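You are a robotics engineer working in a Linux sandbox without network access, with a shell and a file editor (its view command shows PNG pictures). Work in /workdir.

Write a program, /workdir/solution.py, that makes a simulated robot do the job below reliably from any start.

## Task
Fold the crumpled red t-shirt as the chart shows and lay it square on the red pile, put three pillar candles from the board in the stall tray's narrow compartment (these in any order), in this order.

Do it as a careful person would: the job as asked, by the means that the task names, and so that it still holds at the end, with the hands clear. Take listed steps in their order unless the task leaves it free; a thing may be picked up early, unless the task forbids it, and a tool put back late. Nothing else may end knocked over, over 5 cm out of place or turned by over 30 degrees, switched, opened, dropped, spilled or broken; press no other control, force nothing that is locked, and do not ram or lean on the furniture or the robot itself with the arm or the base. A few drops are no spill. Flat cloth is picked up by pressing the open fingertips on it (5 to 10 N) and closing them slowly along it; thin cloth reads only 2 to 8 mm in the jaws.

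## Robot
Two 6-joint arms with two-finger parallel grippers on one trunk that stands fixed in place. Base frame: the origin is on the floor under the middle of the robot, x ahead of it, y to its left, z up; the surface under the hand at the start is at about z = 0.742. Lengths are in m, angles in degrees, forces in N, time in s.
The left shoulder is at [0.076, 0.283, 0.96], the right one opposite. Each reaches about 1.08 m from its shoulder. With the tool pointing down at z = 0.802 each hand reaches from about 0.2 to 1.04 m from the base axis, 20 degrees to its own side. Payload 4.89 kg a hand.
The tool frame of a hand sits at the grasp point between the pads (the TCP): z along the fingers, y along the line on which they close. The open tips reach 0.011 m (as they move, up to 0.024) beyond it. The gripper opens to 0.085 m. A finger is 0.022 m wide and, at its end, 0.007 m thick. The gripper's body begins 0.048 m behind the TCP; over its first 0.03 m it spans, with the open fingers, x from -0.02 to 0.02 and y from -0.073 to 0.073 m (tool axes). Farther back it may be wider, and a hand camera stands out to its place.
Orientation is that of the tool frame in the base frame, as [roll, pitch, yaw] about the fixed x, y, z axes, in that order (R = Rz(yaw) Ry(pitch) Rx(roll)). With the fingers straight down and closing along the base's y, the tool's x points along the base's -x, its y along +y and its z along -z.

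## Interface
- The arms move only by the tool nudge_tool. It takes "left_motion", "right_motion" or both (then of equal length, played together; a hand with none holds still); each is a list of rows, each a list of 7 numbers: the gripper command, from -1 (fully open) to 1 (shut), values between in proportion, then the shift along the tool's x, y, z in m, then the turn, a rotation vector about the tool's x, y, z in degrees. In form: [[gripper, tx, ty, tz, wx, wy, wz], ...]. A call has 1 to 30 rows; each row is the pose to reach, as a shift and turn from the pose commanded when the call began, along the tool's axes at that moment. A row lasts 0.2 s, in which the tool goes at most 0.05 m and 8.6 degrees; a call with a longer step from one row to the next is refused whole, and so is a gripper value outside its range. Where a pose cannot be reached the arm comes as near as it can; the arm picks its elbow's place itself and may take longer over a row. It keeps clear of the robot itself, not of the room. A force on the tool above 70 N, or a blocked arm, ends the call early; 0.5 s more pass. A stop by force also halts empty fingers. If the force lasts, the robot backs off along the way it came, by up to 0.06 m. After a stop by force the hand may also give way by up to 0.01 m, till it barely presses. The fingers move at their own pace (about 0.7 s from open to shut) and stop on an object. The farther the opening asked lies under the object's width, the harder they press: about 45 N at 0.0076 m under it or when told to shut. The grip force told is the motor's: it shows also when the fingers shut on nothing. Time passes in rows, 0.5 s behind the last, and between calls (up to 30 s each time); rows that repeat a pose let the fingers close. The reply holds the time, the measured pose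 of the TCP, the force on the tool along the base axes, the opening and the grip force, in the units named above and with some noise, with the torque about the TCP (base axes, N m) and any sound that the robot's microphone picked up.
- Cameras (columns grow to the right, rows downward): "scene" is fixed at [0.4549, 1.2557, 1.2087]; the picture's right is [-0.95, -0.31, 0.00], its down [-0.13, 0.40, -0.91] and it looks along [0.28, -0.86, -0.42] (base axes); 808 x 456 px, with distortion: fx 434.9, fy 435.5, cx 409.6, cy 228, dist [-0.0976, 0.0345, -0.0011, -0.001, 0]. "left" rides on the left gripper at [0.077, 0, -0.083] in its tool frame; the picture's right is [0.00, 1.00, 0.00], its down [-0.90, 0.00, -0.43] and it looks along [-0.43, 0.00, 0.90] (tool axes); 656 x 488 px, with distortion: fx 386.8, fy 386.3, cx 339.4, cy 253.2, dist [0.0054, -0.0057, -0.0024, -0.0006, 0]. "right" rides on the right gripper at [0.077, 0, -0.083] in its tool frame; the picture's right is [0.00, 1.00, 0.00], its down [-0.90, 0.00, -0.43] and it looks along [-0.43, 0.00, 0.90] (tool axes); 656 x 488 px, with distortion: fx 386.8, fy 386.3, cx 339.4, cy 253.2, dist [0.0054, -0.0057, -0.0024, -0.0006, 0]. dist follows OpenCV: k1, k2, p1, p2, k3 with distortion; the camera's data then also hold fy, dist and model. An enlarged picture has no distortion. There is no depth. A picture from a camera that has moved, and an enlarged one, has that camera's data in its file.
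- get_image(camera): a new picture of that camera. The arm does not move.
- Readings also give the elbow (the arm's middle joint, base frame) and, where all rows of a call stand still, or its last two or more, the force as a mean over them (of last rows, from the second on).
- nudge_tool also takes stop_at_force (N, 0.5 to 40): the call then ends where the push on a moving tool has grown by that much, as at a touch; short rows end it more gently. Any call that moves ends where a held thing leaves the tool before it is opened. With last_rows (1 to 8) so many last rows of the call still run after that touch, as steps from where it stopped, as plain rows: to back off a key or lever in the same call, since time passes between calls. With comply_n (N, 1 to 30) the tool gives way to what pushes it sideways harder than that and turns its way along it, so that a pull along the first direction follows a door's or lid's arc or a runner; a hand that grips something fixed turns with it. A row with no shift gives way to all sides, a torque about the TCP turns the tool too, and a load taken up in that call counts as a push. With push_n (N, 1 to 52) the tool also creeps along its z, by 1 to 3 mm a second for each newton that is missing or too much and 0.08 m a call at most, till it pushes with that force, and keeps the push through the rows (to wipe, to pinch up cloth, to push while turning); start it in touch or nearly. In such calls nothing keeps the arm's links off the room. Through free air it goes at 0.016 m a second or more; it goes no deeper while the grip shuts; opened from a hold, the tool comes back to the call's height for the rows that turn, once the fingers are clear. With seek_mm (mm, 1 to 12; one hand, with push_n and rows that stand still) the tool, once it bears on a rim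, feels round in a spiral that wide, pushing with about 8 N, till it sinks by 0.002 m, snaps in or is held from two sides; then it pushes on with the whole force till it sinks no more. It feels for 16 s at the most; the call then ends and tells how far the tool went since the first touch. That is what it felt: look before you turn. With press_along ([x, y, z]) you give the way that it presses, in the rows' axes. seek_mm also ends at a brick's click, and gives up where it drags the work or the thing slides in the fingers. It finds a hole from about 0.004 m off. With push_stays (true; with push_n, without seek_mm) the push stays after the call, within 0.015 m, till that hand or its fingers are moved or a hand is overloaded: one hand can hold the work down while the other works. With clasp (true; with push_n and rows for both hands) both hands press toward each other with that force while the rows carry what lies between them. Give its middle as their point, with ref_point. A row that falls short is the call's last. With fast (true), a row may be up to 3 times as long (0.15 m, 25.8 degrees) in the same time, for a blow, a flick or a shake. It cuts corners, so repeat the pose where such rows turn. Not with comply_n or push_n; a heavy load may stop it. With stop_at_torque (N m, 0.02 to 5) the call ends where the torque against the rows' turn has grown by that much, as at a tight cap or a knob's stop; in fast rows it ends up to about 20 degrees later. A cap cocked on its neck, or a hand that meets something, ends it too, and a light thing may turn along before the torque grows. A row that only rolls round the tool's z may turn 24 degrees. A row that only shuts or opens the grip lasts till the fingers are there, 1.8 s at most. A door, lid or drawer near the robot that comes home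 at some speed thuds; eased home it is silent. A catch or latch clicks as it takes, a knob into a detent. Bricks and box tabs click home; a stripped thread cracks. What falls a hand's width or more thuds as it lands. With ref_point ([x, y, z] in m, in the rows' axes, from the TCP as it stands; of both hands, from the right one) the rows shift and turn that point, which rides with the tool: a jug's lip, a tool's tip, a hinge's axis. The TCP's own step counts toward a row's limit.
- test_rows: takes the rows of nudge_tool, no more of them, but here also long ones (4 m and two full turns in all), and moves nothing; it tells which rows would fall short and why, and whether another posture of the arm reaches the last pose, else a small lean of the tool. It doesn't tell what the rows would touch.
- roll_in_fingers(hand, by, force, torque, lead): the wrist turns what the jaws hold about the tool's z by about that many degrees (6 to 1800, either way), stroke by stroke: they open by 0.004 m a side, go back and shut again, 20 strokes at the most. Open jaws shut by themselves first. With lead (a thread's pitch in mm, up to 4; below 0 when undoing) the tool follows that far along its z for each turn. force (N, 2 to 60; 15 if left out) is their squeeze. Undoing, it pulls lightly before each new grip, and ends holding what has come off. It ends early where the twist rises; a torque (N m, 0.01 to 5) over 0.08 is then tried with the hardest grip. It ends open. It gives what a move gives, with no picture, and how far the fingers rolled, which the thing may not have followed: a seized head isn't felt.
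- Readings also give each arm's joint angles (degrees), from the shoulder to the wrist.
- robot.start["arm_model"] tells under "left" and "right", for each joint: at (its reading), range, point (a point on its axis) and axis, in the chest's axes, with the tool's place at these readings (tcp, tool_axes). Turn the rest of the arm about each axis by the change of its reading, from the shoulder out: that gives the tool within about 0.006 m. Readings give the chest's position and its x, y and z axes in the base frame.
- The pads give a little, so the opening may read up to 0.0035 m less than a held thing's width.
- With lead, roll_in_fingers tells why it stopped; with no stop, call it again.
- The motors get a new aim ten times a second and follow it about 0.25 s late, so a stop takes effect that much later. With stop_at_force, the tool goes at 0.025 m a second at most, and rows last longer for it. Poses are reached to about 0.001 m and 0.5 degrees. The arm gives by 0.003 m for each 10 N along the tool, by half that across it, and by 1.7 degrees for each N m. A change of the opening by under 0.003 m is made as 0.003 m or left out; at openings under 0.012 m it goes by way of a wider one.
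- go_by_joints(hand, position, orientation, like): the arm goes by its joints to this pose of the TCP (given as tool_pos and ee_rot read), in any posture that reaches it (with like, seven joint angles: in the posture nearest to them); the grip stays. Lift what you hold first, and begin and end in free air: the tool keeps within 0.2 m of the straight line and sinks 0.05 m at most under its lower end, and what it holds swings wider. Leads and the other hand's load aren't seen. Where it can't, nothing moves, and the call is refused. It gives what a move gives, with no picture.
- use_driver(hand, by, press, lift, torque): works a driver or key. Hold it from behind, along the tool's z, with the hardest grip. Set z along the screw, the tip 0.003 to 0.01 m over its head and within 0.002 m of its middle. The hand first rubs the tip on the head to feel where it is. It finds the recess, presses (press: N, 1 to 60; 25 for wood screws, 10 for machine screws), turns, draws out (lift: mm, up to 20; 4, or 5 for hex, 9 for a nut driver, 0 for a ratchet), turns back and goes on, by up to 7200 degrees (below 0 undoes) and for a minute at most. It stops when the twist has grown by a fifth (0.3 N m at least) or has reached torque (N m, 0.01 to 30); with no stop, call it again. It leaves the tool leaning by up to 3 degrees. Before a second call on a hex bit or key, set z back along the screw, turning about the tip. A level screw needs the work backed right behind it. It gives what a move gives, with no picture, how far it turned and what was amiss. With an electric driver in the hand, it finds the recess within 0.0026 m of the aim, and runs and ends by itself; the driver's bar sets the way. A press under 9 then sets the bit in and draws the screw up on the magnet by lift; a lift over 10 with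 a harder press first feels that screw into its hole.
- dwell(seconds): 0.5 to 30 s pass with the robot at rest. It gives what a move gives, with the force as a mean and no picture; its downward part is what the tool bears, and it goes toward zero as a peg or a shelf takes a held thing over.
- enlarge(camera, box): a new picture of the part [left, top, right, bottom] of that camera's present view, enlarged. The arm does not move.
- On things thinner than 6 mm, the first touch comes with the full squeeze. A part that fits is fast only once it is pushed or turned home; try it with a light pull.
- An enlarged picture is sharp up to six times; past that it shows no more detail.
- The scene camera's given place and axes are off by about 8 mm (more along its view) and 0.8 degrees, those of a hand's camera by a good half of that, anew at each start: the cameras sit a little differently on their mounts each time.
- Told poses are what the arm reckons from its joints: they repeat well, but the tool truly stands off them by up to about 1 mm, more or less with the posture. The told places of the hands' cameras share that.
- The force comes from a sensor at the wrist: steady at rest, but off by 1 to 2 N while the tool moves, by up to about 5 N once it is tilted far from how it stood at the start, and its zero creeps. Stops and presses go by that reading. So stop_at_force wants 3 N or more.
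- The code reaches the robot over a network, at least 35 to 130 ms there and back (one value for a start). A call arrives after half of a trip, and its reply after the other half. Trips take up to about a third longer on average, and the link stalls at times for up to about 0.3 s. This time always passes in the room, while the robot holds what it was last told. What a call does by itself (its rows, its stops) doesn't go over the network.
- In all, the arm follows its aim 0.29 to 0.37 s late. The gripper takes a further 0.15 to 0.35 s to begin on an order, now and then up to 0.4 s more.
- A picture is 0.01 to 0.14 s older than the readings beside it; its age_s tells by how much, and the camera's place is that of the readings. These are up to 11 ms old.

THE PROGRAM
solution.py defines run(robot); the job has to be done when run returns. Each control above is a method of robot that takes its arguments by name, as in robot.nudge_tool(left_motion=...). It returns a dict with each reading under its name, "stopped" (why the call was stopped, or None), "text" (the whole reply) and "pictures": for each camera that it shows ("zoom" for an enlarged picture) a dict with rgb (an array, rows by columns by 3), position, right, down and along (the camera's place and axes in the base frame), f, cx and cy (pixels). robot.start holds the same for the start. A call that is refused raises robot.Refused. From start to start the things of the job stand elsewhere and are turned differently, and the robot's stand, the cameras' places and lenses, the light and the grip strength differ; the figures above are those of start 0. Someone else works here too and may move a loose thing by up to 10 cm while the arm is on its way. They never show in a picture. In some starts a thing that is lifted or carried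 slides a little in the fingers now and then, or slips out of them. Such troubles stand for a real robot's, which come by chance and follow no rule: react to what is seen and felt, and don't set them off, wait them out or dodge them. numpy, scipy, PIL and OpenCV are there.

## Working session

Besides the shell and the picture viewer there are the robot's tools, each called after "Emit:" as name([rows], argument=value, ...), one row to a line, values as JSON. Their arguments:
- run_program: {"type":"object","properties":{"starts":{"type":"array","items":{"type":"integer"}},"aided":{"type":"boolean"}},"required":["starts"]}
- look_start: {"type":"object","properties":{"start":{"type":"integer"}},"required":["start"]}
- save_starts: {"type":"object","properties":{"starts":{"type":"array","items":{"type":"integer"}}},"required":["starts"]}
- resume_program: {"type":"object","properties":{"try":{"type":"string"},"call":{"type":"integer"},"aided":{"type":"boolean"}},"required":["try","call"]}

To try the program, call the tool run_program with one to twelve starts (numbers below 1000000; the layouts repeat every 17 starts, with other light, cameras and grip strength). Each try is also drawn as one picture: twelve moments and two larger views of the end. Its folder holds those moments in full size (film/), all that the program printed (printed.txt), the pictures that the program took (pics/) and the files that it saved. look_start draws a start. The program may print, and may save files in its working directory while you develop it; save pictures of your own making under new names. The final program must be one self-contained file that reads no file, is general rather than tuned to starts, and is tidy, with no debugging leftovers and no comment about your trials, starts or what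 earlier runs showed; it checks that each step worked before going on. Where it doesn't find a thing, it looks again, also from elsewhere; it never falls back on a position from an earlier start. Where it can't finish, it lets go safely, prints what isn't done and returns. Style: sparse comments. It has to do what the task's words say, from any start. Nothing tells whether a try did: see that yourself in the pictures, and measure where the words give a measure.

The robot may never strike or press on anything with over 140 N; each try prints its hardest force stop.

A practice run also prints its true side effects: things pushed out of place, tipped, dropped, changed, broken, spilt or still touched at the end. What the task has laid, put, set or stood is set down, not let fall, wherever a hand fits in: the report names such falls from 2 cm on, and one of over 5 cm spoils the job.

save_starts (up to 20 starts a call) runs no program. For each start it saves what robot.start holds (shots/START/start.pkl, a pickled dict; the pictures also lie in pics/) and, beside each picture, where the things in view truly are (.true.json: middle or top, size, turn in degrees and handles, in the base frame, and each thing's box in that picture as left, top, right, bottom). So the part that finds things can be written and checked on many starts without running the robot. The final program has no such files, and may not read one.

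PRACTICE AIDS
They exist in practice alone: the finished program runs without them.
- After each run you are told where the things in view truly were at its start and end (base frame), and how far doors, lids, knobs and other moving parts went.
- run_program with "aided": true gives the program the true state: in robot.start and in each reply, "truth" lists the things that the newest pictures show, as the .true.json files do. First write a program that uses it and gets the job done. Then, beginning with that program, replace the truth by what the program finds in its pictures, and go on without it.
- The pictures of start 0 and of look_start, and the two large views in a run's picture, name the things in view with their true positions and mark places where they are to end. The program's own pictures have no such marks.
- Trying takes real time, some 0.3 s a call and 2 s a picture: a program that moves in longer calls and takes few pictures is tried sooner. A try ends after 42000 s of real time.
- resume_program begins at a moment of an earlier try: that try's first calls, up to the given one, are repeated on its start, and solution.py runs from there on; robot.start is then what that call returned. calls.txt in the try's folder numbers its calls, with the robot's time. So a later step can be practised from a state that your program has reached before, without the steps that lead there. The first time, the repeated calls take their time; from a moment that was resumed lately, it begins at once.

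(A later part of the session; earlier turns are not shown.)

```bash
cd /workdir && cat src/60_routes.py src/70_worker.py
```

```text
# ---------------------------------------------------------------- how to get there

# Fingertips by hand, the yaw across which they close, and the lean wished for.
Station = namedtuple('Station', 'tips yaw lean pinch', defaults=((0, 0), False))
LEANS = np.array([lean for lean in itertools.product(range(-70, 71, 10), repeat=2) if np.hypot(*lean) < 73])
NO_PINCH = (abs(LEANS[:, 0]) > 30) | (LEANS[:, 1] != 0)
IMPOSSIBLE = 1e4


def smoothest(leans, rolls, costs, rigid):
    """The cheapest chain of leans, one for each point of a way; a rigid load keeps its lean."""
    total, origins = costs[0], []
    for i in range(1, len(costs)):
        change = (length(leans[i - 1][:, None] - leans[i]) / 20) ** 2
        if rigid:
            change = IMPOSSIBLE * (1 - np.eye(len(LEANS)))
        steps = total[:, None] + change + IMPOSSIBLE * (abs(rolls[i - 1][:, None] - rolls[i]) > 90)
        origins.append(steps.argmin(0))
        total = steps.min(0) + costs[i]
    picks = [total.argmin()]
    for origin in reversed(origins):
        picks.insert(0, origin[picks[0]])
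    return total.min(), (np.arange(len(picks)), np.array(picks))


def best_route(bench, choices, twists, held, rigid):
    """Legs of poses, one leg a station, for the best of these (penalty, stations)."""
    least, legs = 200, None
    for penalty, stations in sorted(choices, key=lambda choice: choice[0]):
        if penalty >= least:
            break
        hands = list(stations[0].tips)
        idle = [arm_shape(hand, held.get(hand, PARK[hand]))[0] for hand in HANDS if hand not in hands]
        ends = np.cumsum([0] + [1 + int(max(abs(b.yaw - a.yaw) / 30,
                                            *(length(b.tips[h] - a.tips[h]) / 0.15 for h in hands)))
                                for a, b in zip(stations, stations[1:])])
        shares = np.stack([np.interp(range(ends[-1] + 1), ends, row) for row in np.eye(len(ends))], 1)
        options = {hand: [] for hand in hands}
        for hand, flip, twist in itertools.product(hands, (0, 180), twists):
            yaws = shares @ [[s.yaw + flip + twist] for s in stations]
            poses = Pose((shares @ [s.tips[hand] for s in stations])[:, None], tool(yaws, *LEANS.T))
            balls, margin = arm_shape(hand, poses)
            if margin.max(1).min() < 0:
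                continue
            leans = Place(0, yaws).point(*LEANS.T) - (shares @ [s.lean for s in stations])[:, None]
            costs = ((length(leans) / 50) ** 2 + excess(0.002 - bench.headroom(balls)[..., 1:], 0.002)
                     + IMPOSSIBLE * (margin < 0) + (twist / 12) ** 2 / len(yaws))
            costs[ends[[s.pinch for s in stations]]] += IMPOSSIBLE * NO_PINCH + (LEANS[:, 0] / 15) ** 2
            if hand in held:
                costs[0] += 6 * (3 - (poses.R[0] * held[hand].R).sum((1, 2)))
            options[hand].append((costs.min(1).sum(), poses, balls, leans, costs))
        for choice in sorted(itertools.product(*options.values()), key=lambda c: sum(o[0] for o in c)):
            if penalty + sum(option[0] for option in choice) >= least:
                break
            for order in itertools.permutations(zip(hands, choice)):
                total, way, others = penalty, {}, idle
                for hand, (_, poses, balls, leans, costs) in order:
                    clashes = sum(arms_gap(balls, other) < 0.01 for other in others)
                    cost, picks = smoothest(leans, posture(hand, poses)[..., 5], costs + IMPOSSIBLE * clashes, rigid)
                    total, others = total + cost, [balls[picks][:, None]]
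                    way[hand] = list(map(Pose, poses.tip[:, 0], poses.R[picks]))
                if total < least:
                    least, legs = total, [[{h: way[h][i + 1] for h in hands} for i in range(a, b)]
                                          for a, b in zip([-1, *ends], ends)]
    if legs is None:
        raise Setback('the arms found no way')
    return legs


def swing(start, goal, straight):
    """Poses between two, by the joints; the fingertips may keep to straight lines."""
    path = [dict(start) for _ in range(16)]
    for hand in goal:
        postures = np.linspace(posture(hand, start[hand]), posture(hand, goal[hand]), len(path))
        for poses, q, tip in zip(path, postures, np.linspace(start[hand].tip, goal[hand].tip, len(path))):
            poses[hand] = Pose(tip, pose_of(hand, q).R) if straight else pose_of(hand, q)
    return path[1:]


def slack(bench, path):
    """For each pose, how far the arms are from their limits, each other and all else."""
    poses = {hand: Pose(*map(np.array, zip(*(stop[hand] for stop in path)))) for hand in HANDS}
    balls, gaps = map(list, zip(*(arm_shape(hand, poses[hand]) for hand in HANDS)))
    gaps.append(arms_gap(*balls) - 0.01)
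    if bench:
        gaps += [bench.headroom(arm).min(-1) - 0.012 for arm in balls]
    return np.min(gaps, 0)


def free_way(bench, start, goal, tether=np.inf):
    def raised(poses, z):
        return {h: Pose(at_height(poses[h].tip, max(poses[h].tip[2], z)), poses[h].R) for h in goal}

    ends = slack(bench, [start, {**start, **goal}]).min()
    detours = [[]] + [[raised(start, z), raised(goal, z)] for z in (0.92, 1.1)]
    detours += [[raised(start, 0.92), {h: PARK[h] for h in goal}, raised(goal, 0.92)]]
    orders = [[goal]] + [[[hand], [OTHER[hand]]] for hand in HANDS if len(goal) == 2]
    ways = []
    for order, detour, straight in itertools.product(orders, detours, (True, False)):
        path = [start]
        for stop, hands in itertools.product(detour + [goal], order):
            path += swing(path[-1], {hand: stop[hand] for hand in hands}, straight)
        span = max(length(poses[LEFT].tip - poses[RIGHT].tip) for poses in path)
        least = min(slack(bench, path).min() - min(ends, 0), tether - span)
        if least > -0.001:
            return path
        ways.append((least, path))
    least, path = max(ways, key=lambda way: way[0])
    if least < -0.012:
        raise Setback('the arms found no free way')
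    return path


# ---------------------------------------------------------------- looking and reaching

CAMERA = np.array([0.077, 0, -0.083 - TIP])
TABLE_GUESS = 0.742


def sighting(target, distance, R, off_axis):
    """The pose that shows the target so many degrees off the fingers' direction."""
    cos, sin = toward(off_axis)
    return Pose(target - R @ (CAMERA + distance * np.array([-sin, 0, cos])), R)


class Worker:
    def __init__(self, robot):
        self.robot, self.arms = robot, Arms(robot)
        self.bench = self.home = None
        self.mounts, self.tints, self.holding = {}, {}, set()

    def alone(self, poses):
        """These poses, with an idle hand out of the way."""
        return {**{hand: PARK[hand] for hand in HANDS if hand not in self.holding}, **poses}

    def route(self, *choices, twists=(0, -15, 15, -30, 30), rigid=False):
        """Each choice is a list of stations, or a penalty and such a list."""
        choices = [choice if isinstance(choice, tuple) else (0, choice) for choice in choices]
        return best_route(self.bench, choices, twists, self.arms.poses(self.holding), rigid)

    def travel(self, goal, opening=None, tether=np.inf):
        path = free_way(self.bench, self.arms.poses(), goal, tether)
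        self.arms.move(list(goal), Step(path, opening, 0.22))

    def follow(self, *legs, speed=0.2):
        self.arms.move(list(legs[0][0]), *(Step(leg, speed=speed) for leg in legs))

    def grasp(self, down, opening, width):
        hand, = down[-1]
        self.holding.add(hand)
        self.follow(down, speed=0.1)
        self.arms.move([hand], Step(opening=opening))
        if abs(self.arms.width(hand) - width) > 0.004:
            raise Setback('the fingers missed their hold')

    def release(self, opening, *legs):
        hands, self.holding = list(self.holding), set()
        self.arms.move(hands, Step(opening=opening), *(Step(leg, speed=0.08) for leg in legs[:-1]), Step(legs[-1]))

    def picture(self, hand):
        return self.robot.get_image(camera=hand)['pictures'][hand]

    def look(self, hand):
        return View(self.picture(hand), self.mounts[hand], self.tints[hand])

    def overlook(self, xy, distance, offsets, hand=None):
        """Views from above of points ahead and left of a spot, as seen from the arm's base."""
        hand = hand or nearer_hand(xy)
        place, views = Place(xy, outward(hand, xy)), []
        for offset in offsets:
            target = at_height(place.point(*offset), self.bench.z)
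            goals = [self.alone({hand: sighting(target, distance, tool(place.heading, lean), 14)})
                     for lean in sorted(range(-44, 45, 3), key=lambda lean: abs(lean + 14))]
            slacks = slack(self.bench, [{**self.arms.poses(), **goal} for goal in goals])
            self.travel(goals[np.minimum(slacks, 0.005).argmax()], FULL_OPEN)
            views.append(self.look(hand))
        return views

    def survey(self):
        middle = np.mean([pose.tip[1] for pose in self.arms.poses().values()]) + 0.1
        lanes = {LEFT: 0.24 + 0.7 * middle, RIGHT: -0.22 + 0.5 * middle}
        shots = []
        for x, z, yaw, ahead, aside in [(0.42, 1.22, 0, -20, 0), (0.6, 1.25, 0, 5, 0),
                                        (0.66, 1.18, -75, 5, 15), (0.66, 1.18, 75, -5, -15)]:
            self.travel({h: Pose(np.array([x, lanes[h], z]), tool(yaw * SIDE[h], ahead, aside * SIDE[h]))
                         for h in HANDS}, FULL_OPEN)
            shots += [(hand, self.picture(hand)) for hand in HANDS]
        self.mounts = fit_mounts(shots)
        self.tints = {hand: table_tint([p for h, p in shots if h == hand]) for hand in HANDS}
        views = [View(picture, self.mounts[hand], self.tints[hand]) for hand, picture in shots]
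        self.bench = Bench(views, self.touch_table(ROOM.depth(bare_table(views, TABLE_GUESS))))
        self.see_candles(self.bench.board)

    def touch_table(self, room):
        merits = {h: np.minimum(room, 0.15) - 0.3 * abs(distance_from(h, ROOM.xy) - 0.65) for h in HANDS}
        hand = max(HANDS, key=lambda h: merits[h].max())
        xy = ROOM.xy.reshape(-1, 2)[merits[hand].argmax()]
        above = {hand: Pose(at_height(xy, TABLE_GUESS + 0.25), tool(outward(hand, xy)))}
        self.travel(self.alone(above), 0.015)
        self.follow([moved(above, -0.225 * UP)])
        if not self.arms.move([hand], Step([moved(above, -0.28 * UP)], speed=0.02), stop_at_force=5):
            raise Setback('the table was not felt')
        self.arms.move([hand], Step(rows=4), push_n=3)
        z = self.arms.pose(hand).tip[2]
        self.follow([above])
        return z

    def see_candles(self, xy, view=None, around=0.22):
        """Renew what is known of the standing candles near a spot."""
        view = view or self.overlook(xy, 0.5, [(0, 0)])[0]
        grid, top = Grid(Place(xy, 0), around, around, 0.002), self.bench.z + BOARD_TOP + CANDLE_HEIGHT
        in_sight = grid.depth(view.shows(at_height(grid.xy, top)) & (length(grid.xy - xy) < around))
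        seen = find_candles(view, grid, top)
        unseen = [candle for candle in self.bench.candles if grid.sample(in_sight, candle) < 0.03]
        self.bench.update(candles=distinct(seen + unseen))
        return seen

    def see_stall(self, beside=None):
        """Find the tray again. With no shirt beside it, the shirt covers the pile."""
        bench, (tray, pile) = self.bench, self.bench.stall
        grid = Grid(tray, 0.33, 0.29, 0.002)
        allowed = (bench.inside(grid.xy) > 0.005) | (bench.off_tray(grid.xy) < 0.005)
        if beside:
            allowed &= outside(beside, grid.xy) > 0.008
        for offset in [(0, 0), (-0.1, 0), (0.1, 0.06), (0.1, -0.06)]:
            views = self.overlook(tray.xy, 0.56, [offset])
            stall = find_stall(views, grid, bench.z, allowed)
            if stall:
                covered = pile._replace(place=carried_along(pile.place, tray, stall.tray))
                bench.update(stall=stall if beside else Stall(stall.tray, covered))
                return views[0]
        raise Setback('the stall tray was not found')
```

```bash
cd /workdir && cat src/80_folding.py
```

```text
# ---------------------------------------------------------------- folding

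class Folder(Worker):
    def pair(self, place, ahead, half_span, height, lean=0.0, pinch=False):
        """A station of both hands side by side, closing along the place's heading."""
        tips = {h: at_height(place.point(ahead, SIDE[h] * half_span), self.bench.z + height) for h in HANDS}
        return Station(tips, place.heading + 90, lean * toward(place.heading), pinch)

    def pinch(self, above, down, opening, feel=False):
        hands = list(above[-1])
        self.travel(self.alone(above[-1]), opening)
        if feel:
            self.arms.move(hands, Step([moved(down[-1], -0.015 * UP)], speed=0.025), stop_at_force=4)
        else:
            self.follow([{hand: Pose(tip + (0.003 + 0.011 * abs(R[2, 0])) * UP, R)
                          for hand, (tip, R) in down[-1].items()}])
        self.arms.move(hands, Step(rows=3), push_n=6)
        self.holding.update(hands)
        self.arms.move(hands, Step(opening=0, rows=2), push_n=6)
        self.check_hold()

    def check_hold(self):
        if not all(map(self.arms.grips, self.holding)):
            raise Setback('the cloth is not in the fingers')

    def span(self):
        return length(self.arms.pose(LEFT).tip - self.arms.pose(RIGHT).tip)

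    def see_cloth(self, close=False):
        for _ in range(3):
            offsets = [(-0.03, 0)] if close else [(-0.14, 0), (0.12, 0)]
            cloth = Cloth(self.overlook(self.bench.shirt, 0.42 if close else 0.6, offsets), self.bench)
            shift, self.bench.shirt = length(cloth.middle - self.bench.shirt), cloth.middle
            if shift < 0.08:
                break
        return cloth

    def find_shirt(self):
        bench = self.bench
        for spot in (bench.shirt, plan_relay(bench), bench.heap, bench.board, bench.stall.tray.xy):
            bench.shirt = spot
            with contextlib.suppress(Setback):
                return self.see_cloth(close=length(spot - bench.heap) < 0.1)
        bench.shirt = bench.stall.pile.place.xy
        raise Setback('the shirt was not found')

    def corner(self, cloth, costs):
        """A hand, a sharp corner heading into the cloth, and ways to pinch it; by a rim, closing along it."""
        bench = self.bench
        inward, blunt = cloth.corners()
        spots = cloth.outline + 0.013 * inward
        unfit = excess(0.015 - np.minimum(bench.inside(spots), bench.off_tray(spots))[:, None], 0.005)
        costs = {h: costs[h] + 50 * blunt + unfit + reach_cost(h, spots[:, None], outward(h, spots[:, None]))
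                 for h in costs}
        hand = min(costs, key=lambda h: costs[h].min())
        spot, way_in = spots[costs[hand].argmin()], inward[costs[hand].argmin()]
        corner, off_rim, ways = Place(spot, bearing(way_in)), bench.clear(spot), []
        if abs(off_rim) < 0.05:
            around = toward(np.arange(0, 360, 30))
            way_in = np.sign(off_rim) * unit(bench.clear(spot + 0.015 * around) @ around)
        for twist in range(-60, 91, 30):
            xy = spot + max(0.022 + 0.024 * abs(toward(twist)[1]) - abs(off_rim), 0) * way_in
            ways.append((abs(twist) / 10, [Station({hand: at_height(xy, bench.z + z)}, bearing(way_in) + twist,
                                                   pinch=True) for z in (0.06, 0.012)]))
        return hand, corner, ways

    def trail(self, holder, corner, ways, place):
        """Let the shirt hang from one corner, then drag its lowest part straight on the table."""
        def onward(yaw):
            return [Station({holder: at_height(xy, self.bench.z + z)}, yaw) for xy, z in points]

        points = [(plan_lift(self.bench, holder, corner.xy), TRAIL[0][1])]
        points += [(place.point(ahead), z) for ahead, z in TRAIL]
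        turn = wrap(place.heading + 25 * SIDE[holder] - corner.heading)
        above, down, *lift, lower, drag = self.route(*(
            (penalty + abs(wrap(more)) / 10,
             way + [Station({holder: way[0].tips[holder] + 0.2 * UP}, way[0].yaw)] + onward(way[0].yaw + turn + more))
            for penalty, way in ways for more in (0, -40, 40, -80, 80, -360 * np.sign(turn))), twists=[0])
        self.pinch(above, down, 0.04, feel=True)
        self.follow(*lift)
        self.check_hold()
        self.bench.shirt = place.xy
        self.follow(lower, drag, speed=0.12)
        self.check_hold()

    def lay_aside(self, holder):
        """Trail the shirt from this hand onto the free table."""
        place, xy = plan_trail(self.bench, holder)[1], self.arms.pose(holder).tip[:2]
        points = [(plan_lift(self.bench, holder, xy), TRAIL[0][1])]
        points += [(place.point(ahead), z) for ahead, z in TRAIL[:2] + [(0.12, 0.3), (0.16, 0.05)]]
        first, *legs = self.route([Station({holder: at_height(xy, self.bench.z + z)}, 0) for xy, z in points],
                                  twists=range(-60, 91, 30))
        self.travel(self.alone(first[-1]))
        self.bench.shirt = place.xy
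        self.follow(*legs)

    def take_far_end(self, hand, place):
        end = place.xy
        for _ in range(3):
            cloth = Cloth(self.overlook(end, 0.42, [(-0.03, 0)], hand), self.bench)
            distances = length(cloth.outline - place.point(0.5))
            aim, end = end, cloth.outline[distances.argmax()]
            if length(end - aim) < 0.1:
                break
        self.pinch(*self.route(*self.corner(cloth, {hand: -400 * distances})[2], twists=[0]), 0.04, feel=True)

    def draw(self, holder, place):
        """Stretch the shirt between the hands and draw what hangs from them onto the table."""
        def station(span, ahead, height, back, higher):
            sleeve = at_height(place.point(ahead, -side * SLEEVE_TIP[1]), self.bench.z + height)
            to_hem = at_height(place.point(back, side * (SLEEVE_TIP[1] + BODY)) - place.xy, higher)
            tips = {OTHER[holder]: sleeve, holder: sleeve + to_hem * span / DIAGONAL}
            under = [Place(tip[:2], place.heading).point(*patch(-0.04, 0.09, 0.04, 0.01)) for tip in tips.values()]
            rise = max(self.bench.z + self.bench.highest(xy) + 0.015 - tip[2] for xy, tip in zip(under, tips.values()))
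            return Station({hand: tip + max(rise, 0) * UP for hand, tip in tips.items()},
                           place.heading, 30 * toward(place.heading + 40 * side))

        side = SIDE[holder]
        bar, stretch, *_ = self.route([station(self.span(), *DRAW[0])] + [station(DIAGONAL + 0.015, *d) for d in DRAW])
        self.travel(bar[-1], tether=self.span() + 0.005)
        self.arms.move(HANDS, Step(stretch, speed=0.025), stop_at_force=4)
        self.check_hold()
        self.bench.shirt = place.point(-0.17)
        *legs, up = self.route([station(self.span() - 0.016, *d) for d in DRAW])
        self.follow(*legs)
        self.release(0.05, up)

    def unfurl(self, cloth, face_down=None):
        """Take the shirt by two opposite ends; a hand that reaches across turns it over."""
        trails = {hand: plan_trail(self.bench, hand) for hand in HANDS}
        costs = {h: cost - 15 * place.local(cloth.middle)[0] for h, (cost, place) in trails.items()}
        if face_down:
            costs = {h: costs[h] + 100 * (SIDE[h] * face_down.local(cloth.outline)[1] > -0.12) for h in HANDS}
        holder, corner, ways = self.corner(cloth, costs)
        self.trail(holder, corner, ways, trails[holder][1])
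        self.take_far_end(OTHER[holder], trails[holder][1])
        self.draw(holder, plan_draw(self.bench, holder))

    def lay_out(self, collar, goal):
        """Lift the shirt by its shoulders and lay it down from the hem on."""
        across = collar.grips[LEFT] - collar.grips[RIGHT]
        start, half = Place(collar.grips[RIGHT] + across / 2, wrap(bearing(across) - 90)), length(across) / 2
        taut, grips = SHOULDER[1] - 0.004, np.array(list(collar.grips.values()))
        if np.minimum(self.bench.clear(grips), self.bench.inside(grips)).min() < 0.02:
            return False
        stations = [self.pair(start, 0, half, 0.07), self.pair(start, 0, half, 0, pinch=True),
                    self.pair(start, -0.08, taut, 0.42), self.pair(goal, -0.35, taut, 0.55),
                    self.pair(goal, -0.5, taut, 0.47), self.pair(goal, -0.228, taut, 0.18, 20),
                    self.pair(goal, SHOULDER[0], taut, 0.012, 25), self.pair(goal, SHOULDER[0], taut, 0.04, 25),
                    self.pair(goal, SHOULDER[0] - 0.03, taut, 0.14, 20)]
        try:
            above, down, *lift, lower, lay, clear, up = self.route(stations, twists=range(-75, 91, 15))
        except Setback:
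            return False
        self.pinch(above, down, 0.03)
        self.follow(*lift)
        self.check_hold()
        self.bench.shirt = goal.point(HEM / 2)
        self.follow(lower, lay)
        self.release(0.03, clear, up)
        return True

    def spread(self, goal):
        """Bring the shirt to lie flat and face up."""
        lays, cloth = 0, self.find_shirt()
        for _ in range(14):
            collar = cloth.collar()
            shirt = collar and cloth.flat(collar.place)
            if shirt and not cloth.print_place(shirt):
                lays = 0
                self.unfurl(cloth, face_down=shirt)
            elif shirt and lays and (lays > 2 or cloth.sleeves_out(shirt)):
                return shirt
            elif collar and lays < 3 and self.lay_out(collar, goal):
                lays += 1
            else:
                lays = 0
                self.unfurl(cloth)
            cloth = self.see_cloth()
        raise Setback('the shirt would not lie flat')

    def tuck(self, shirt, side, drags):
        """Lift the shirt along a fold line and lay it down again over its hanging side and sleeve."""
        def station(hands, place, out, height, stretch=0.003, pinch=False):
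            spots = place.point(grips + (stretch, -stretch), side * (FOLD_LINE + out - TAPER))
            return Station(dict(zip(hands, at_height(spots, self.bench.z + height))), place.heading, pinch=pinch)

        grips, after = np.array(TUCK_GRIPS), after_tuck(shirt, side, drags)
        grips[1] += np.clip(0.012 - self.bench.inside(shirt.point(grips[1], side * FOLD_LINE)), 0, 0.07)
        above, down, lift, *lay, clear, up = self.route(*([
            station(hands, shirt, 0, 0.07, 0), station(hands, shirt, 0, 0, 0, True),
            *(station(hands, shirt, *spot) for spot in ((-0.17, 0.18), (-0.17, 0.145), (-0.08, 0.065),
                                                        (-0.04, 0.035), (0.005, 0.012))),
            *(station(hands, after, *spot) for spot in ((-0.015, 0.006), (0.01, 0.014), (0, 0.14)))]
            for hands in (HANDS, HANDS[::-1])))
        self.pinch(above, down, 0.032)
        self.follow(lift)
        self.check_hold()
        self.bench.shirt = after.point(HEM / 2)
        self.follow(*lay)
        self.release(0.014, clear, up)
        return after

    def fold_sides(self):
        shirt, tucked = self.spread(plan_layout(self.bench).flat), []
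        while len(tucked) < 2:
            plan = plan_layout(self.bench, shirt, [side for side in (1, -1) if side not in tucked])
            expected = self.tuck(shirt, plan.side, plan.drags)
            tucked.append(plan.side)
            cloth = self.see_cloth()
            shirt = cloth.flat(expected, tucked)
            if not shirt or not cloth.print_place(shirt) or cloth.sticking_out(shirt, tucked) > 0.018:
                raise Setback('a side did not fold neatly')
        return shirt, cloth.print_place(shirt)
```

```bash
cd /workdir && cat src/85_stacking.py src/90_candles.py; cat dev/debug.py; cat /tmp/exp.py; cat dev/build.sh
```

```text
# ---------------------------------------------------------------- onto the pile

# Ahead of the packet's middle, height and lean of the hands that lay it down and leave it.
LAYING = [(0.14, 0.3, 0), (0.14, 0.218, 0), (0.056, 0.193, 0), (-0.014, 0.128, 15), (-0.084, 0.053, 30),
          (-0.109, 0.018, 35), (-0.134, 0.038, 35), (-0.14, 0.13, 25)]


class Stacker(Folder):
    def slide_tray(self, goal, beside=None):
        def station(hand, place, height):
            return Station({hand: at_height(place.point(NEAR_RIM), self.bench.z + height)},
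                           place.heading + 90, pinch=True)

        for _ in range(3):
            self.see_stall(beside)
            tray, pile = self.bench.stall
            if length(tray.xy - goal.xy) < 0.012 and abs(wrap(tray.heading - goal.heading)) < 4:
                return
            above, down, slide, up = self.route(*([
                station(hand, *spot) for spot in ((tray, 0.07), (tray, 0.011), (goal, 0.011), (goal, 0.1))]
                for hand in HANDS), twists=[0], rigid=True)
            self.travel(self.alone(above[-1]), 0.04)
            self.grasp(down, 0, RIM_WIDTH)
            self.follow(slide, speed=0.1)
            self.bench.update(stall=Stall(goal, pile._replace(place=carried_along(pile.place, tray, goal))))
            self.release(0.035, up)
        raise Setback('the tray did not follow')

    def return_tray(self):
        if self.home:
            self.slide_tray(self.home)
            self.home = None

    def carry(self, start, goal, surface):
        """Lift the shirt at its waist, so that the hem hangs behind the collar, and lay it down collar first."""
        over = goal.shifted(LAYING[0][0])
        stations = [self.pair(start, 0, WAIST_GRIP, 0.07), self.pair(start, 0, WAIST_GRIP, 0.004, pinch=True)]
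        stations += [self.pair(Place(xy, heading), 0, WAIST_GRIP, 0.35) for xy, heading
                     in zip(np.linspace(start.xy, over.xy, 3, False), np.linspace(start.heading, over.heading, 3, False))]
        stations += [self.pair(goal, ahead, WAIST_GRIP, surface + height, lean) for ahead, height, lean in LAYING]
        above, down, lift, *lay, clear, up = self.route(stations, twists=(0, -15, 15))
        self.pinch(above, down, 0.046)
        self.follow(lift, speed=0.15)
        self.check_hold()
        self.follow(*lay[:3], speed=0.15)
        self.bench.shirt = goal.xy
        self.follow(*lay[3:], speed=0.12)
        self.release(0.02, clear, up)

    def see_packet(self, expected, print_offset, views, on_pile):
        """The folded shirt's place, told by its print."""
        cloth = Cloth(views, self.bench, on_pile)
        printed = cloth.print_place(expected.shifted(PACKET))
        if not printed:
            raise Setback('the print is not on top')
        packet = printed.shifted(*print_offset)
        out = outside(Box(packet, PACKET, FOLDED), cloth.outline)
        if on_pile:
            out = np.minimum(out, outside(self.bench.stall.pile, cloth.outline) - 0.01)
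        if out.max() > 0.02:
            raise Setback('the folded shirt is not neat')
        return packet

    def stack(self, strip, printed):
        middle = strip.shifted(-PACKET + 0.002)
        print_offset = *printed.local(middle.xy), middle.heading - printed.heading
        box, waist = strip_box(strip), strip.shifted(WAIST)
        self.see_stall(box)
        plan = plan_handover(self.bench, box, 0)
        if plan.rest:
            self.carry(waist, plan.rest, 0)
            packet = self.see_packet(plan.rest, print_offset, self.overlook(plan.rest.xy, 0.5, [(0, 0)]), False)
            box, waist = Box(packet, PACKET + 0.005, FOLDED + 0.005), packet.shifted(0.02 - PACKET)
            plan = plan_handover(self.bench, box, 0.02 - PACKET, HANDOVERS[:2])
        if plan.tray:
            self.home = self.home or self.bench.stall.tray
            self.attempt(lambda: self.slide_tray(plan.tray, box), 3)
        self.carry(waist, self.bench.stall.pile.place, PILE_TOP)
        self.square_up(print_offset)

    def square_up(self, print_offset):
        for tolerance in (0.006, 0.008, 0.012, 0.016):
            views = [self.see_stall()]
            pile = self.bench.stall.pile.place
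            packet = self.see_packet(pile, print_offset, views, True)
            if length(packet.xy - pile.xy) + PACKET * abs(np.radians(packet.heading - pile.heading)) < tolerance:
                return
            self.drag(packet, pile)
        raise Setback('the shirt is not square on the pile')

    def drag(self, start, goal):
        """Shift the folded shirt with the open fingertips resting on it."""
        top = self.bench.z + PILE_TOP
        above, down, drag, up = self.route(*([
            Station({hand: at_height(place.xy, top + z)}, place.heading + turn, pinch=True)
            for place, z in ((start, 0.035), (start, 0), (goal, 0), (goal, 0.08))]
            for hand in HANDS for turn in (0, 45, 90, 135)), twists=[0], rigid=True)
        hand, = above[-1]
        self.travel(self.alone(above[-1]), 0.078)
        self.arms.move([hand], Step([moved(down[-1], -0.02 * UP)], speed=0.02), stop_at_force=3)
        self.arms.move([hand], Step(rows=4), push_n=2.5)
        sunk = (self.arms.pose(hand).tip[2] - top) * UP
        self.arms.move([hand], Step([moved(drag[-1], sunk)], speed=0.02, rows=3), push_n=2.5)
        self.follow(up)

    def take_off_pile(self):
        pile = self.bench.stall.pile.place
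        above, down = self.route(*([
            Station({hand: at_height(pile.point(0.04), self.bench.z + PILE_TOP + z)}, pile.heading + 90, pinch=True)
            for z in (0.09, 0.01)] for hand in HANDS), twists=range(-60, 91, 30))
        self.pinch(above, down, 0.03, feel=True)
        self.lay_aside(*self.holding)
        self.let_go()

    def place_shirt(self):
        on_pile = self.bench.off_tray(self.bench.shirt) < 0
        self.return_tray()
        if on_pile:
            self.take_off_pile()
        self.stack(*self.fold_sides())

    def let_go(self):
        """Set down what is held, open the hands and raise them."""
        arms, bench = self.arms, self.bench
        for hand in sorted(self.holding, key=arms.grips):
            with contextlib.suppress(Setback, self.robot.Refused):
                height = arms.pose(hand).tip[2] - bench.z
                if arms.grips(hand) and arms.opening[hand]:
                    arms.move([hand], Step([moved(arms.poses([hand]), -height * UP)]), stop_at_force=5)
                elif arms.grips(hand) and len(self.holding) == 1 and height > 0.1:
                    self.lay_aside(hand)
            self.holding.remove(hand)
            with contextlib.suppress(Setback, self.robot.Refused):
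                rise = max(bench.z + 0.16 - arms.pose(hand).tip[2], 0) * UP
                arms.move([hand], Step(opening=min(arms.width(hand) + 0.025, FULL_OPEN)),
                          Step([moved(arms.poses([hand]), rise)]))

    def attempt(self, step, tries):
        for left in reversed(range(tries)):
            try:
                return step()
            except (Setback, self.robot.Refused):
                self.let_go()
                if not left:
                    raise


# ---------------------------------------------------------------- candles

SLOTS = np.array([-0.074, 0, 0.074])
CANDLE_GRIP = 0.055  # over its foot


class Job(Stacker):
    def stocked(self, xy):
        return outside(Box(self.bench.stall.tray.shifted(COMPARTMENT), 0.015, 0.1), xy) < 0

    def grip_yaws(self, xy):
        """Penalties and yaws with which the fingers keep off the other candles."""
        yaws = np.arange(0, 180, 22.5)
        fingers = Place(xy, yaws[:, None]).point(0, np.array([-0.055, -0.035, 0.035, 0.055]))
        gaps = nearest(fingers, self.bench.candles) - CANDLE_RADIUS
        return [(penalty, yaw) for penalty, yaw in zip(excess(0.05 - gaps, 0.01), yaws) if penalty < 8]

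    def candle_route(self, xy, goal):
        def stations(hand, pick, put):
            swept = pick + outward(hand, goal) - outward(hand, xy)
            put = swept + wrap(put - swept, 180)
            return [Station({hand: at_height(spot, self.bench.z + CANDLE_GRIP - TIP + z)}, yaw, pinch=True)
                    for spot, z, yaw in ((xy, 0.11, pick), (xy, BOARD_TOP, pick), (xy, over, pick), (goal, over, put),
                                         (goal, 0.025, put), (goal, 0, put), (goal, 0.09, put))]

        lane = Place(xy, bearing(goal - xy)).point(*patch(0, length(goal - xy), 0.03, 0.01))
        over = self.bench.highest(lane) + 0.02
        legs = self.route(*((a + b, stations(hand, pick, put))
                            for hand in HANDS if distance_from(hand, [xy, goal]).max() < 1.03
                            for a, pick in self.grip_yaws(xy) for b, put in self.grip_yaws(goal)),
                          twists=[0], rigid=True)
        # The candle is held at the TCP, not at the fingertips.
        return [[{hand: Pose(tip + TIP * (R[:, 2] + UP), R) for hand, (tip, R) in poses.items()} for poses in leg]
                for leg in legs]

    def move_candle(self, xy, goal):
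        bench, others = self.bench, [other for other in self.bench.candles if other is not xy]
        bench.update(candles=others)
        try:
            legs = self.candle_route(xy, goal)
        except Setback:
            goal = plan_relay(bench)
            legs = self.candle_route(xy, goal)
        finally:
            bench.update(candles=others + [xy])
        above, down, lift, over, lower, put, up = legs
        hand, = above[-1]
        self.travel(self.alone(above[-1]), FULL_OPEN)
        shift = min((seen - xy for seen in self.see_candles(xy, self.look(hand), 0.06)), key=length, default=None)
        if shift is None or length(shift) > 0.015:
            raise Setback('the candle is not where it was')
        down, lift = ([moved(poses, at_height(shift, 0)) for poses in leg] for leg in (above + down, lift))
        self.grasp(down, 2 * CANDLE_RADIUS - 0.005, 2 * CANDLE_RADIUS)
        bench.update(candles=others + [goal])
        self.follow(lift, over, lower)
        if not self.arms.move([hand], Step([moved(put[-1], -0.015 * UP)], speed=0.015), stop_at_force=4):
            raise Setback('the candle did not touch down')
        self.release(0.062, up)

    def loose_candle(self):
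        """Look where candles were last, then all about the board and from there to the tray."""
        bench = self.bench
        compartment = bench.stall.tray.point(COMPARTMENT)
        known = sorted((xy for xy in bench.candles if not self.stocked(xy)), key=lambda xy: length(xy - compartment))
        for spot in [*known, *np.linspace(bench.board, compartment, 4), *bench.board + 0.15 * toward([0, 120, 240])]:
            loose = [xy for xy in self.see_candles(spot) if not self.stocked(xy)]
            if loose:
                return min(loose, key=lambda xy: length(xy - compartment))
        raise Setback('no more candles were found')

    def stock_candles(self):
        bench = self.bench
        for _ in range(3 * len(SLOTS)):
            self.see_stall()
            self.see_candles(bench.stall.tray.point(COMPARTMENT))
            if sum(map(self.stocked, bench.candles)) >= len(SLOTS):
                return
            xy = self.loose_candle()
            free = [slot for slot in bench.stall.tray.point(COMPARTMENT, SLOTS)
                    if nearest(slot, [other for other in bench.candles if other is not xy]) > 0.055]
            if not free:
                raise Setback('the compartment has no free place')
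            self.move_candle(xy, max(free, key=lambda slot: length(slot - bench.board)))
        raise Setback('the candles did not stay in the compartment')


def run(robot):
    job = Job(robot)
    steps = [('finding the things', job.survey, 2), ('folding the shirt onto the pile', job.place_shirt, 8),
             ('putting the tray back', job.return_tray, 3), ('putting the candles in the tray', job.stock_candles, 8)]
    for i, (_, step, tries) in enumerate(steps):
        try:
            job.attempt(step, tries)
        except (Setback, robot.Refused) as trouble:
            print(f"Not done: {', '.join(name for name, *_ in steps[i:])} ({trouble}).")
            return
    print('The shirt lies folded on the pile and three candles stand in the narrow compartment.')


import sys, os, pickle, time
np.set_printoptions(precision=3, suppress=True, linewidth=200)
class Spy:
    """logs calls and saves pictures"""
    def __init__(s, robot):
        sys.stdout = open('log.txt', 'w', buffering=1)
        s.r, s.Refused, s.start, s.n, s.t0, s.truth = robot, robot.Refused, robot.start, 0, time.time(), {}
        if 'left_tool_pos' not in s.start: s.start = robot.dwell(seconds=.5)
        s.last = s.start; s.calls = 0
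        s.k = int(os.getcwd().split('start')[-1])
        global SPY; SPY = s
    def where(s):
        f = sys._getframe(2); out = []
        while f and f.f_code.co_name != 'run':
            if f.f_code.co_name[0] != '<': out.append(f.f_code.co_name)
            f = f.f_back
        return [o for o in out[::-1] if o not in ('move', 'picture', 'look', 'attempt', 'traced')]
    def save(s, tag, **d):
        s.n += 1; pickle.dump(dict(d, tag=tag), open(f'p{s.n:03d}.pkl', 'wb')); return s.n
    def __getattr__(s, name):
        def call(**kw):
            s.calls += 1; r = getattr(s.r, name)(**kw); w = s.where()
            if name in ('get_image', 'enlarge'):
                p = next(iter(r['pictures'].values()))
                n = s.save('/'.join(w[-2:]), **p, truth=r.get('truth'), cam=kw['camera'], reading={k: v for k, v in s.last.items() if k[:4] in ('left', 'righ')})
                t = [t for t in r.get('truth') or [] if t['name'] == 'red t-shirt']
                for x in r.get('truth') or []: s.truth[x['name']] = x
                print('pic', n, kw['camera'], '/'.join(w), t and {k: t[0].get(k) for k in ('own_corners', 'neck', 'top_z')})
            elif name == 'test_rows':
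                if 'short' in r['text']: print('TEST', '/'.join(w), r['text'][:400])
            else:
                s.last = r
                print(f"  [{'/'.join(w[-3:])}] t={r['time']} real={time.time()-s.t0:.0f}", *[f"{h[0]}: p={r[h+'_tool_pos']} F={r.get(h+'_mean force', r[h+'_ft_force'])} w={r[h+'_gripper_width']}" for h in HANDS if h + '_motion' in kw],
                      *[l[:150] for l in r['text'].split('\n') if not l.startswith(('time', 'left_', 'right_', 'chest', 'left joints', 'right joints'))])
            return r
        return call
def film(tag, box=None):
    r = SPY.r.enlarge(camera='scene', box=list(box)) if box else SPY.r.get_image(camera='scene')
    print('film', SPY.save(tag, **next(iter(r['pictures'].values())), truth=r.get('truth'), cam='scene'), tag)
_route = best_route
def best_route(*a, **k):
    legs = _route(*a, **k)
    print('  route', *[f"{h[0]}: yaw {bearing(legs[0][-1][h].R[:,1])-90:.0f} leans {[int(np.degrees(np.arccos(min(1,-l[-1][h].R[2,2])))+.5) for l in legs]}" for h in legs[0][0]])
    return legs
_Cloth = Cloth.__init__
def _cloth(s, views, bench, *a, **k):
    _Cloth(s, views, bench, *a, **k)
    g = Grid(Place(s.middle, 0), .33, .33, .0012); pts = at_height(g.xy, bench.z + .005 + PILE_TOP * any(a)); im = np.zeros(g.shape + (3,), np.uint8)
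    for v in views[::-1]:
        m = v.shows(pts); im[m] = cv2.remap(v.rgb, v.project(pts).astype(np.float32), None, 1)[m]
    c = s.collar(); print('  collar', round(s.misfit, 1), c)
    for P, col, r in [(s.outline[::4], (0, 0, 255), 1)] + ([(np.array(list(c.grips.values())), (0, 255, 0), 3)] if c else []):
        for q in g.index(P).T: cv2.circle(im, (int(q[1]), int(q[0])), r, col, -1)
    SPY.save('ortho', rgb=im[::-1, ::-1].copy())
Cloth.__init__ = _cloth
_flat=Cloth.flat
def flat(s,near,tucked=()):
    p=_flat(s,near,tucked); q=p or near
    print('flat',p,'q80 %.3f'%np.quantile(abs(s.misses(q,silhouette(tucked))),.8),'from near',np.array(near.local(q.xy)),'%.1f'%(q.heading-near.heading),'out',tucked and s.sticking_out(q,tucked),'sleeves',s.sleeves_out(q))
    pp=s.print_place(q)
    if pp: print('  print',np.array(q.local(pp.xy)),'%.1f'%(pp.heading-q.heading),len(s.printed))
    return p
Cloth.flat=flat
def _plain(x):
    if isinstance(x, tuple) and hasattr(x, '_fields'): return ('@', type(x).__name__, [_plain(v) for v in x])
    if isinstance(x, dict): return {k: _plain(v) for k, v in x.items()}
    return x
def _rich(x):
    if isinstance(x, tuple) and len(x) == 3 and isinstance(x[0], str) and x[0] == '@': return globals()[x[1]](*map(_rich, x[2]))
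    if isinstance(x, dict): return {k: _rich(v) for k, v in x.items()}
    return x
def keep(job, name="state", **more):
    pickle.dump(_plain(dict(bench=job.bench.__dict__, mounts=job.mounts, tints=job.tints, **more)), open(name + '.pkl', 'wb'))
def restore(job, path):
    d = _rich(pickle.load(open(path, 'rb'))); job.bench = Bench.__new__(Bench); job.bench.__dict__ = d['bench']; job.mounts, job.tints = d['mounts'], d['tints']; return d
import traceback
_run = run
_let_go = Stacker.let_go
def let_go(s):
    e = sys.exc_info()
    if e[1]: print('NOTE', e[1], [x.name for x in traceback.extract_tb(e[2])][1:], 't=%s' % SPY.last['time'])
    LIMIT[0] -= 1
    if LIMIT[0] < 0: raise RuntimeError('too many setbacks')
    _let_go(s)
Stacker.let_go = let_go
LIMIT = [99]
def _trace(cls, name):
    old = getattr(cls, name)
    def traced(s, *a, **k):
        print('STEP', name, 'call', SPY.calls, 't=%s' % SPY.last['time'], *[x for x in a if isinstance(x, (Place, str, int, float))])
        keep(s, 'state%d' % SPY.calls, home=s.home, args={i: x for i, x in enumerate(a) if not isinstance(x, Cloth)})
        COUNT[name] = COUNT.get(name, 99) - 1
        if COUNT[name] < 0: raise RuntimeError('enough ' + name)
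        return old(s, *a, **k)
    setattr(cls, name, traced)
COUNT = {}
for _n in 'unfurl draw lay_out tuck stack carry square_up drag slide_tray stock_candles'.split(): _trace(Job, _n)
def run(robot):
    try: main(Spy(robot))
    except Exception: print('CRASH', traceback.format_exc())
def main(robot):
    LIMIT[0]=0; COUNT.update(unfurl=2,tuck=2)
    _run(robot)
#!/bin/sh
cd /workdir; cat src/*.py dev/debug.py /tmp/exp.py > solution.py; python3 -m py_compile solution.py
```

```bash
cd /workdir && for f in dev/fake.py dev/ed.py dev/sum.sh dev/sheet.py dev/benches.py dev/layouts.py /tmp/t1.py /tmp/t3.py /tmp/g.py; do echo "=== $f"; cat $f; done; ls runs | tail -20
```

```text
=== dev/fake.py
exec(open('/workdir/dev/load.py').read())
class Fake:
    class Refused(Exception): pass
    def __init__(s):
        s.P=dict(PARK); s.t=0; s.start=s.read()
    def read(s):
        d={'stopped':None,'text':''}
        for h in HANDS:
            d[h+'_tool_pos']=s.P[h].tip-TIP*s.P[h].R[:,2]; d[h+'_ee_rot']=Rotation.from_matrix(s.P[h].R).as_euler('xyz',degrees=True); d[h+'_gripper_width']=getattr(s,'w',.004)
        return d
    def nudge_tool(s,**kw):
        path=None
        for h in HANDS:
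            if h+'_motion' in kw:
                rows=np.array(kw[h+'_motion']); p,R=s.P[h]; tcp=p-TIP*R[:,2]
                assert length(np.diff(np.vstack([[0,0,0],rows[:,1:4]]),axis=0)).max()<.05
                path=path or [dict(s.P) for _ in rows]
                for st,r in zip(path,rows):
                    R1=R@turned(r[4:]); st[h]=Pose(tcp+R@r[1:4]+TIP*R1[:,2],R1)
        s.P=path[-1]; s.t+=.2*len(path)+.5
        m=slack(None,path).min()
        if m<-.004: st=path[slack(None,path).argmin()]; print('   SLACK %.3f'%m,[(st[h].tip.round(2),posture(h,st[h]).round(2),arm_shape(h,st[h])[1]) for h in HANDS],sys._getframe(2).f_code.co_name,sys._getframe(3).f_code.co_name)
        return s.read()
_route=best_route
def best_route(*a,**k):
    t0=time.time(); legs=_route(*a,**k)
    if 'V' in os.environ: print('  ',sys._getframe(2).f_code.co_name,'%.1fs'%(time.time()-t0),*[f"{h[0]}: {legs[1][-1][h].tip[:2].round(2)} yaw {bearing(legs[1][-1][h].R[:,1])-90:.0f} leans {[int(np.degrees(np.arccos(min(1,-l[-1][h].R[2,2])))+.5) for l in legs]}" for h in legs[0][0]])
    return legs
B=pickle.load(open('/tmp/benches.pkl','rb'))
def bench(k):
    b=Bench.__new__(Bench); b.__dict__=dict(B[k]); return b
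exec('def _plain'+open('/workdir/dev/debug.py').read().split('def _plain')[1].split('import traceback')[0])
def job(path):
    f=Job(Fake()); d=restore(f,'/workdir/runs/'+path+'.pkl'); f.look=lambda h:None; return f,list(d.get('args',{}).values())
=== dev/ed.py
def sub(p,a,b):
    import glob; p=glob.glob('/workdir/src/'+p+'*')[0] if '/' not in p else p
    s=open(p).read(); assert a in s,(p,a); open(p,'w').write(s.replace(a,b))
def cut(p,a,b,new):
    import glob; p=glob.glob('/workdir/src/'+p+'*')[0] if '/' not in p else p
    s=open(p).read(); i=s.index(a); j=s.index(b,i) if b else len(s); open(p,'w').write(s[:i]+new+s[j:])
=== dev/sum.sh
#!/bin/bash
cd /workdir; for d in $(ls -d runs/$1* | sort -V); do echo "== $d  $(grep -oE 't=[0-9.]+ real=[0-9]+' $d/log.txt | tail -1)"; grep -E "${2:-collar .* Collar|^flat|  print|Error:|NOTE|STEP|Not done|shirt lies}" $d/log.txt | sed -E 's/np.float64//g; s/array//g; s/([0-9]\.[0-9]{3})[0-9]+/\1/g' | cut -c1-${W:-170}; done
=== dev/sheet.py
import sys,glob,pickle,cv2,numpy as np,os,re
# sheet.py RUNPREFIX cols width [ids or tag regex]
runs=sorted(glob.glob(f'/workdir/runs/{sys.argv[1]}' + ('' if '_' in sys.argv[1] else '_*')),key=lambda r:int(r.split('start')[-1]))
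cols=int(sys.argv[2]); W=int(sys.argv[3]); H=int(W*float(os.environ.get("ASP",.66)))
sel=sys.argv[4:]
ims=[]
for run in runs:
  fs=sorted(glob.glob(run+'/p[0-9]*.pkl'))
  for j,f in enumerate(fs):
    p=pickle.load(open(f,'rb')); n=int(os.path.basename(f)[1:4])
    if sel and not any((int(s) in (n,j-len(fs))) if re.fullmatch(r'-?\d+',s) else re.search(s,p.get('tag','')) for s in sel): continue
    im=p['rgb'][:,:,::-1]
    if im.shape[1]==808 and 'CROP' in os.environ:
        x0,y0,x1,y1=map(int,os.environ['CROP'].split(',')); im=im[y0:y1,x0:x1]
    if 'box' in p:
        im=im.copy(); x0,x1,y0,y1=p['box']; r=(x1-x0)/im.shape[0]
        for x in np.arange(np.ceil(x0*10)/10,x1,.1):
            cv2.putText(im,'%.1f'%x,(2,int((x1-x)/r)),0,.5,(255,255,0),1)
            for y in np.arange(np.ceil(y0*10)/10,y1,.1):
                cv2.drawMarker(im,(int((y1-y)/r),int((x1-x)/r)),(255,255,0),0,7)
                cv2.putText(im,'%.1f'%y,(int((y1-y)/r)-10,im.shape[0]-4),0,.5,(255,255,0),1)
    k=min(W/im.shape[1],H/im.shape[0]); im=cv2.resize(im,None,fx=k,fy=k,interpolation=cv2.INTER_AREA)[:H,:W]
    c=np.zeros((H,W,3),np.uint8); c[:im.shape[0],:im.shape[1]]=im
    cv2.putText(c,run.split('start')[-1]+':'+str(n)+' '+p.get('tag',''),(5,16),0,.5,(0,255,255),1,cv2.LINE_AA); ims.append(c)
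while len(ims)%cols: ims.append(c*0)
cv2.imwrite('/tmp/a.png',np.vstack([np.hstack(ims[j:j+cols]) for j in range(0,len(ims),cols)]))
=== dev/benches.py
exec(open('/workdir/dev/load.py').read())
M=pickle.load(open('/tmp/mounts.pkl','rb')); ims=[]; B={}
for run in runs('036','037'):
    P=pics(run); T=truth(P); zt=T['pillar candle'][0]['foot_top_z'][0]-.009
    tint={h:table_tint([p for p in P if p['cam']==h]) for h in HANDS}
    V=[View(p,M[run][p['cam']],tint[p['cam']]) for p in P]
    b=Bench(V,zt); B[int(run.split('start')[-1])]=b.__dict__
pickle.dump(B,open('/tmp/benches.pkl','wb'))
=== dev/layouts.py
exec(open('/workdir/dev/fake.py').read())
ims=[]; PL=pickle.load(open('/tmp/plans2.pkl','rb')) if os.path.exists('/tmp/plans2.pkl') else {}
g=Grid(Place(np.array([0.75, 0.1]), 0), 0.55, 0.8, float(os.environ.get('C',0.0042)))
def draw(im,pts,c): cv2.polylines(im,[np.int32(g.index(pts).T[:,::-1]*16)],True,c,1,cv2.LINE_AA,4)
def rect(p,a0,a1,l): return p.point(np.array([a0,a0,a1,a1]),np.array([-l,l,l,-l]))
for k in map(int,sys.argv[1:] or B):
    b=bench(k)
    t0=time.time(); L=plan_layout(b); s=L.flat
    h=ROOM.sample(b.heights-b.z,g.xy); im=np.dstack([60*(b.inside(g.xy)>0)+np.sqrt(abs(h))*400]*3).clip(0,255).astype(np.uint8)
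    for hd,c in((LEFT,(0,150,0)),(RIGHT,(0,100,255))):
        for R in(.927,1.03): im[abs(length(g.xy-ARM_BASE[hd][:2])-R)<.002]=c
        T=plan_trail(b,hd)[1]; draw(im,T.point(np.array([-.16,0,0,0,.28]),np.array([0,0,.02,0,0])),c)
    D=plan_draw(b,RIGHT); draw(im,D.point(np.array([-.32,-.32,-.12,.04,.04,-.12]),np.array([-.22,.22,.22,.13,-.13,-.22])),(255,255,255)); print('shoulder',[distance_from(h,D.point(-.06)).round(3) for h in HANDS])
    draw(im,rect(s,HEM,-.03,BODY),(255,0,0))
    for sg in(1,-1): draw(im,s.point(*(SLEEVE*(1,sg)).T),(255,0,0))
    s=after_tuck(s,L.side,L.drags); L2=plan_layout(b,s,[-L.side]); s=after_tuck(s,L2.side,L2.drags)
    draw(im,rect(s,HEM,0,FOLDED),(255,255,0))
    H=plan_handover(b,strip_box(s),0); PL[k]=(L,L2,s,H)
    if H.tray is not None: draw(im,rect(H.tray,-TRAY_HALF[0],*TRAY_HALF),(0,255,255))
    if H.rest is not None: draw(im,rect(H.rest,-PACKET,PACKET,FOLDED),(255,0,255))
    print(k,'%.0fs cost %.1f %.1f %.1f'%(time.time()-t0,L.cost,L2.cost,H.cost),L.flat.xy.round(2),round(L.flat.heading),L.side,L.drags.round(2),L2.drags.round(2),H.tray is not None,H.rest is not None)
    ims.append(upright(im,k))
pickle.dump(PL,open('/tmp/plans2.pkl','wb'))
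sheet(ims,5)
=== /tmp/t1.py
exec(open('/workdir/dev/fake.py').read())
class C:
    def __init__(s,xy,h): s.outline=np.array([xy]); s.h=h; s.middle=xy
    def corners(s): return toward(np.array([s.h])),np.array([.5])
for k in map(int,sys.argv[1:] or B):
    b=bench(k)
    for h in HANDS:
        D=plan_draw(b,h);c,T=plan_trail(b,h); d=distance_from(h,b.shirt)
        print(k,h,'heap %.2f'%d,'cost %.1f'%c,T.xy.round(2),round(T.heading),'draw',D.xy.round(2),round(D.heading),end=' ')
        f=Folder(Fake()); f.bench=b; f.look=lambda h:None; t0=time.time()
        try:
            xy=b.shirt-.06*toward(outward(h,b.shirt)) if d<1.08 else D.point(-.3)
            f.trail(*f.corner(C(xy,k*47.),{h:0}),T); o=OTHER[h]; print('%.1fs'%(time.time()-t0))
            f.overlook(T.xy,.42,[(-.03,0)],o)
            a,dn=f.route([Station({o:at_height(T.xy,b.z+z)},T.heading,pinch=True) for z in(.06,.012)]); f.pinch(a,dn,.04,True)
            f.draw(h,D)
        except Setback as e:
            import traceback; print('   FAIL',e,[(x.name,x.lineno) for x in traceback.extract_tb(e.__traceback__)])
        b.shirt=B[k]['shirt']
=== /tmp/t3.py
exec(open('/workdir/dev/fake.py').read())
import traceback
PL=pickle.load(open('/tmp/plans2.pkl','rb'))
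for k in map(int,sys.argv[1:] or B):
    b=bench(k); f=Job(Fake()); f.bench=b; f.look=lambda h:None; f.robot.w=.006; t0=time.time()
    L,L2,s,H=PL[k]; print(k,'%.1f %.1f %.1f'%(L.cost,L2.cost,H.cost),s.xy.round(2),round(s.heading),H.tray and (H.tray.xy.round(2),round(H.tray.heading)),H.rest and (H.rest.xy.round(2),round(H.rest.heading)))
    f.see_stall=lambda beside=None: f.overlook(b.stall.tray.xy,.56,[(0,0)]); f.see_packet=lambda e,*a: e
    try:
        assert f.lay_out(Collar(L.flat,{h:L.flat.point(-.06,.14*SIDE[h]) for h in HANDS}),L.flat)
        f.tuck(f.tuck(L.flat,L.side,L.drags),L2.side,L2.drags)
        f.stack(s,s.shifted(-.16)); p=b.stall.pile.place; f.drag(p.shifted(.01,.01,3),p); f.return_tray()
    except (Setback,AssertionError) as e: print('   FAIL',e,[(x.name,x.lineno) for x in traceback.extract_tb(e.__traceback__)])
=== /tmp/g.py
exec(open('/workdir/dev/fake.py').read())
def show(legs):
    for leg in legs:
        P=leg[-1]; a,b=(arm_shape(h,P[h])[0] for h in HANDS); G=length(a[:,None]-b)-BALL_RADII[:,None]-BALL_RADII
        print(P[LEFT].tip,P[RIGHT].tip,[(divmod(int(i),len(a)),round(float(G.flat[i]),3)) for i in G.argsort(None)[:4]])
    return a,b
_r=best_route
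def best_route(*a):
    global L; L=_r(*a); return L
f,a=job('050_start105/state100'); f.carry(*a); x,y=show(L[-7:]); print(np.hstack([x,y]).round(3))
f,a=job('050_start121/state54'); f.robot.P={LEFT:Pose(np.array([.7,.15,1.1]),tool(0)),RIGHT:Pose(np.array([.7,-.15,.8]),tool(0))}; f.arms.reading=f.robot.read(); f.holding=set(HANDS); f.arms.opening=dict.fromkeys(HANDS,0); f.draw(*a); x,y=show(L[-2:]); print(np.hstack([x,y]).round(3))
044_start1
044_start5
045_start1
045_start5
046_start39
046_start48
047_start39
047_start48
048_start102
048_start104
048_start109
048_start110
048_start111
048_start114
048_start116
048_start118
049_start104
049_start105
050_start105
050_start121
```

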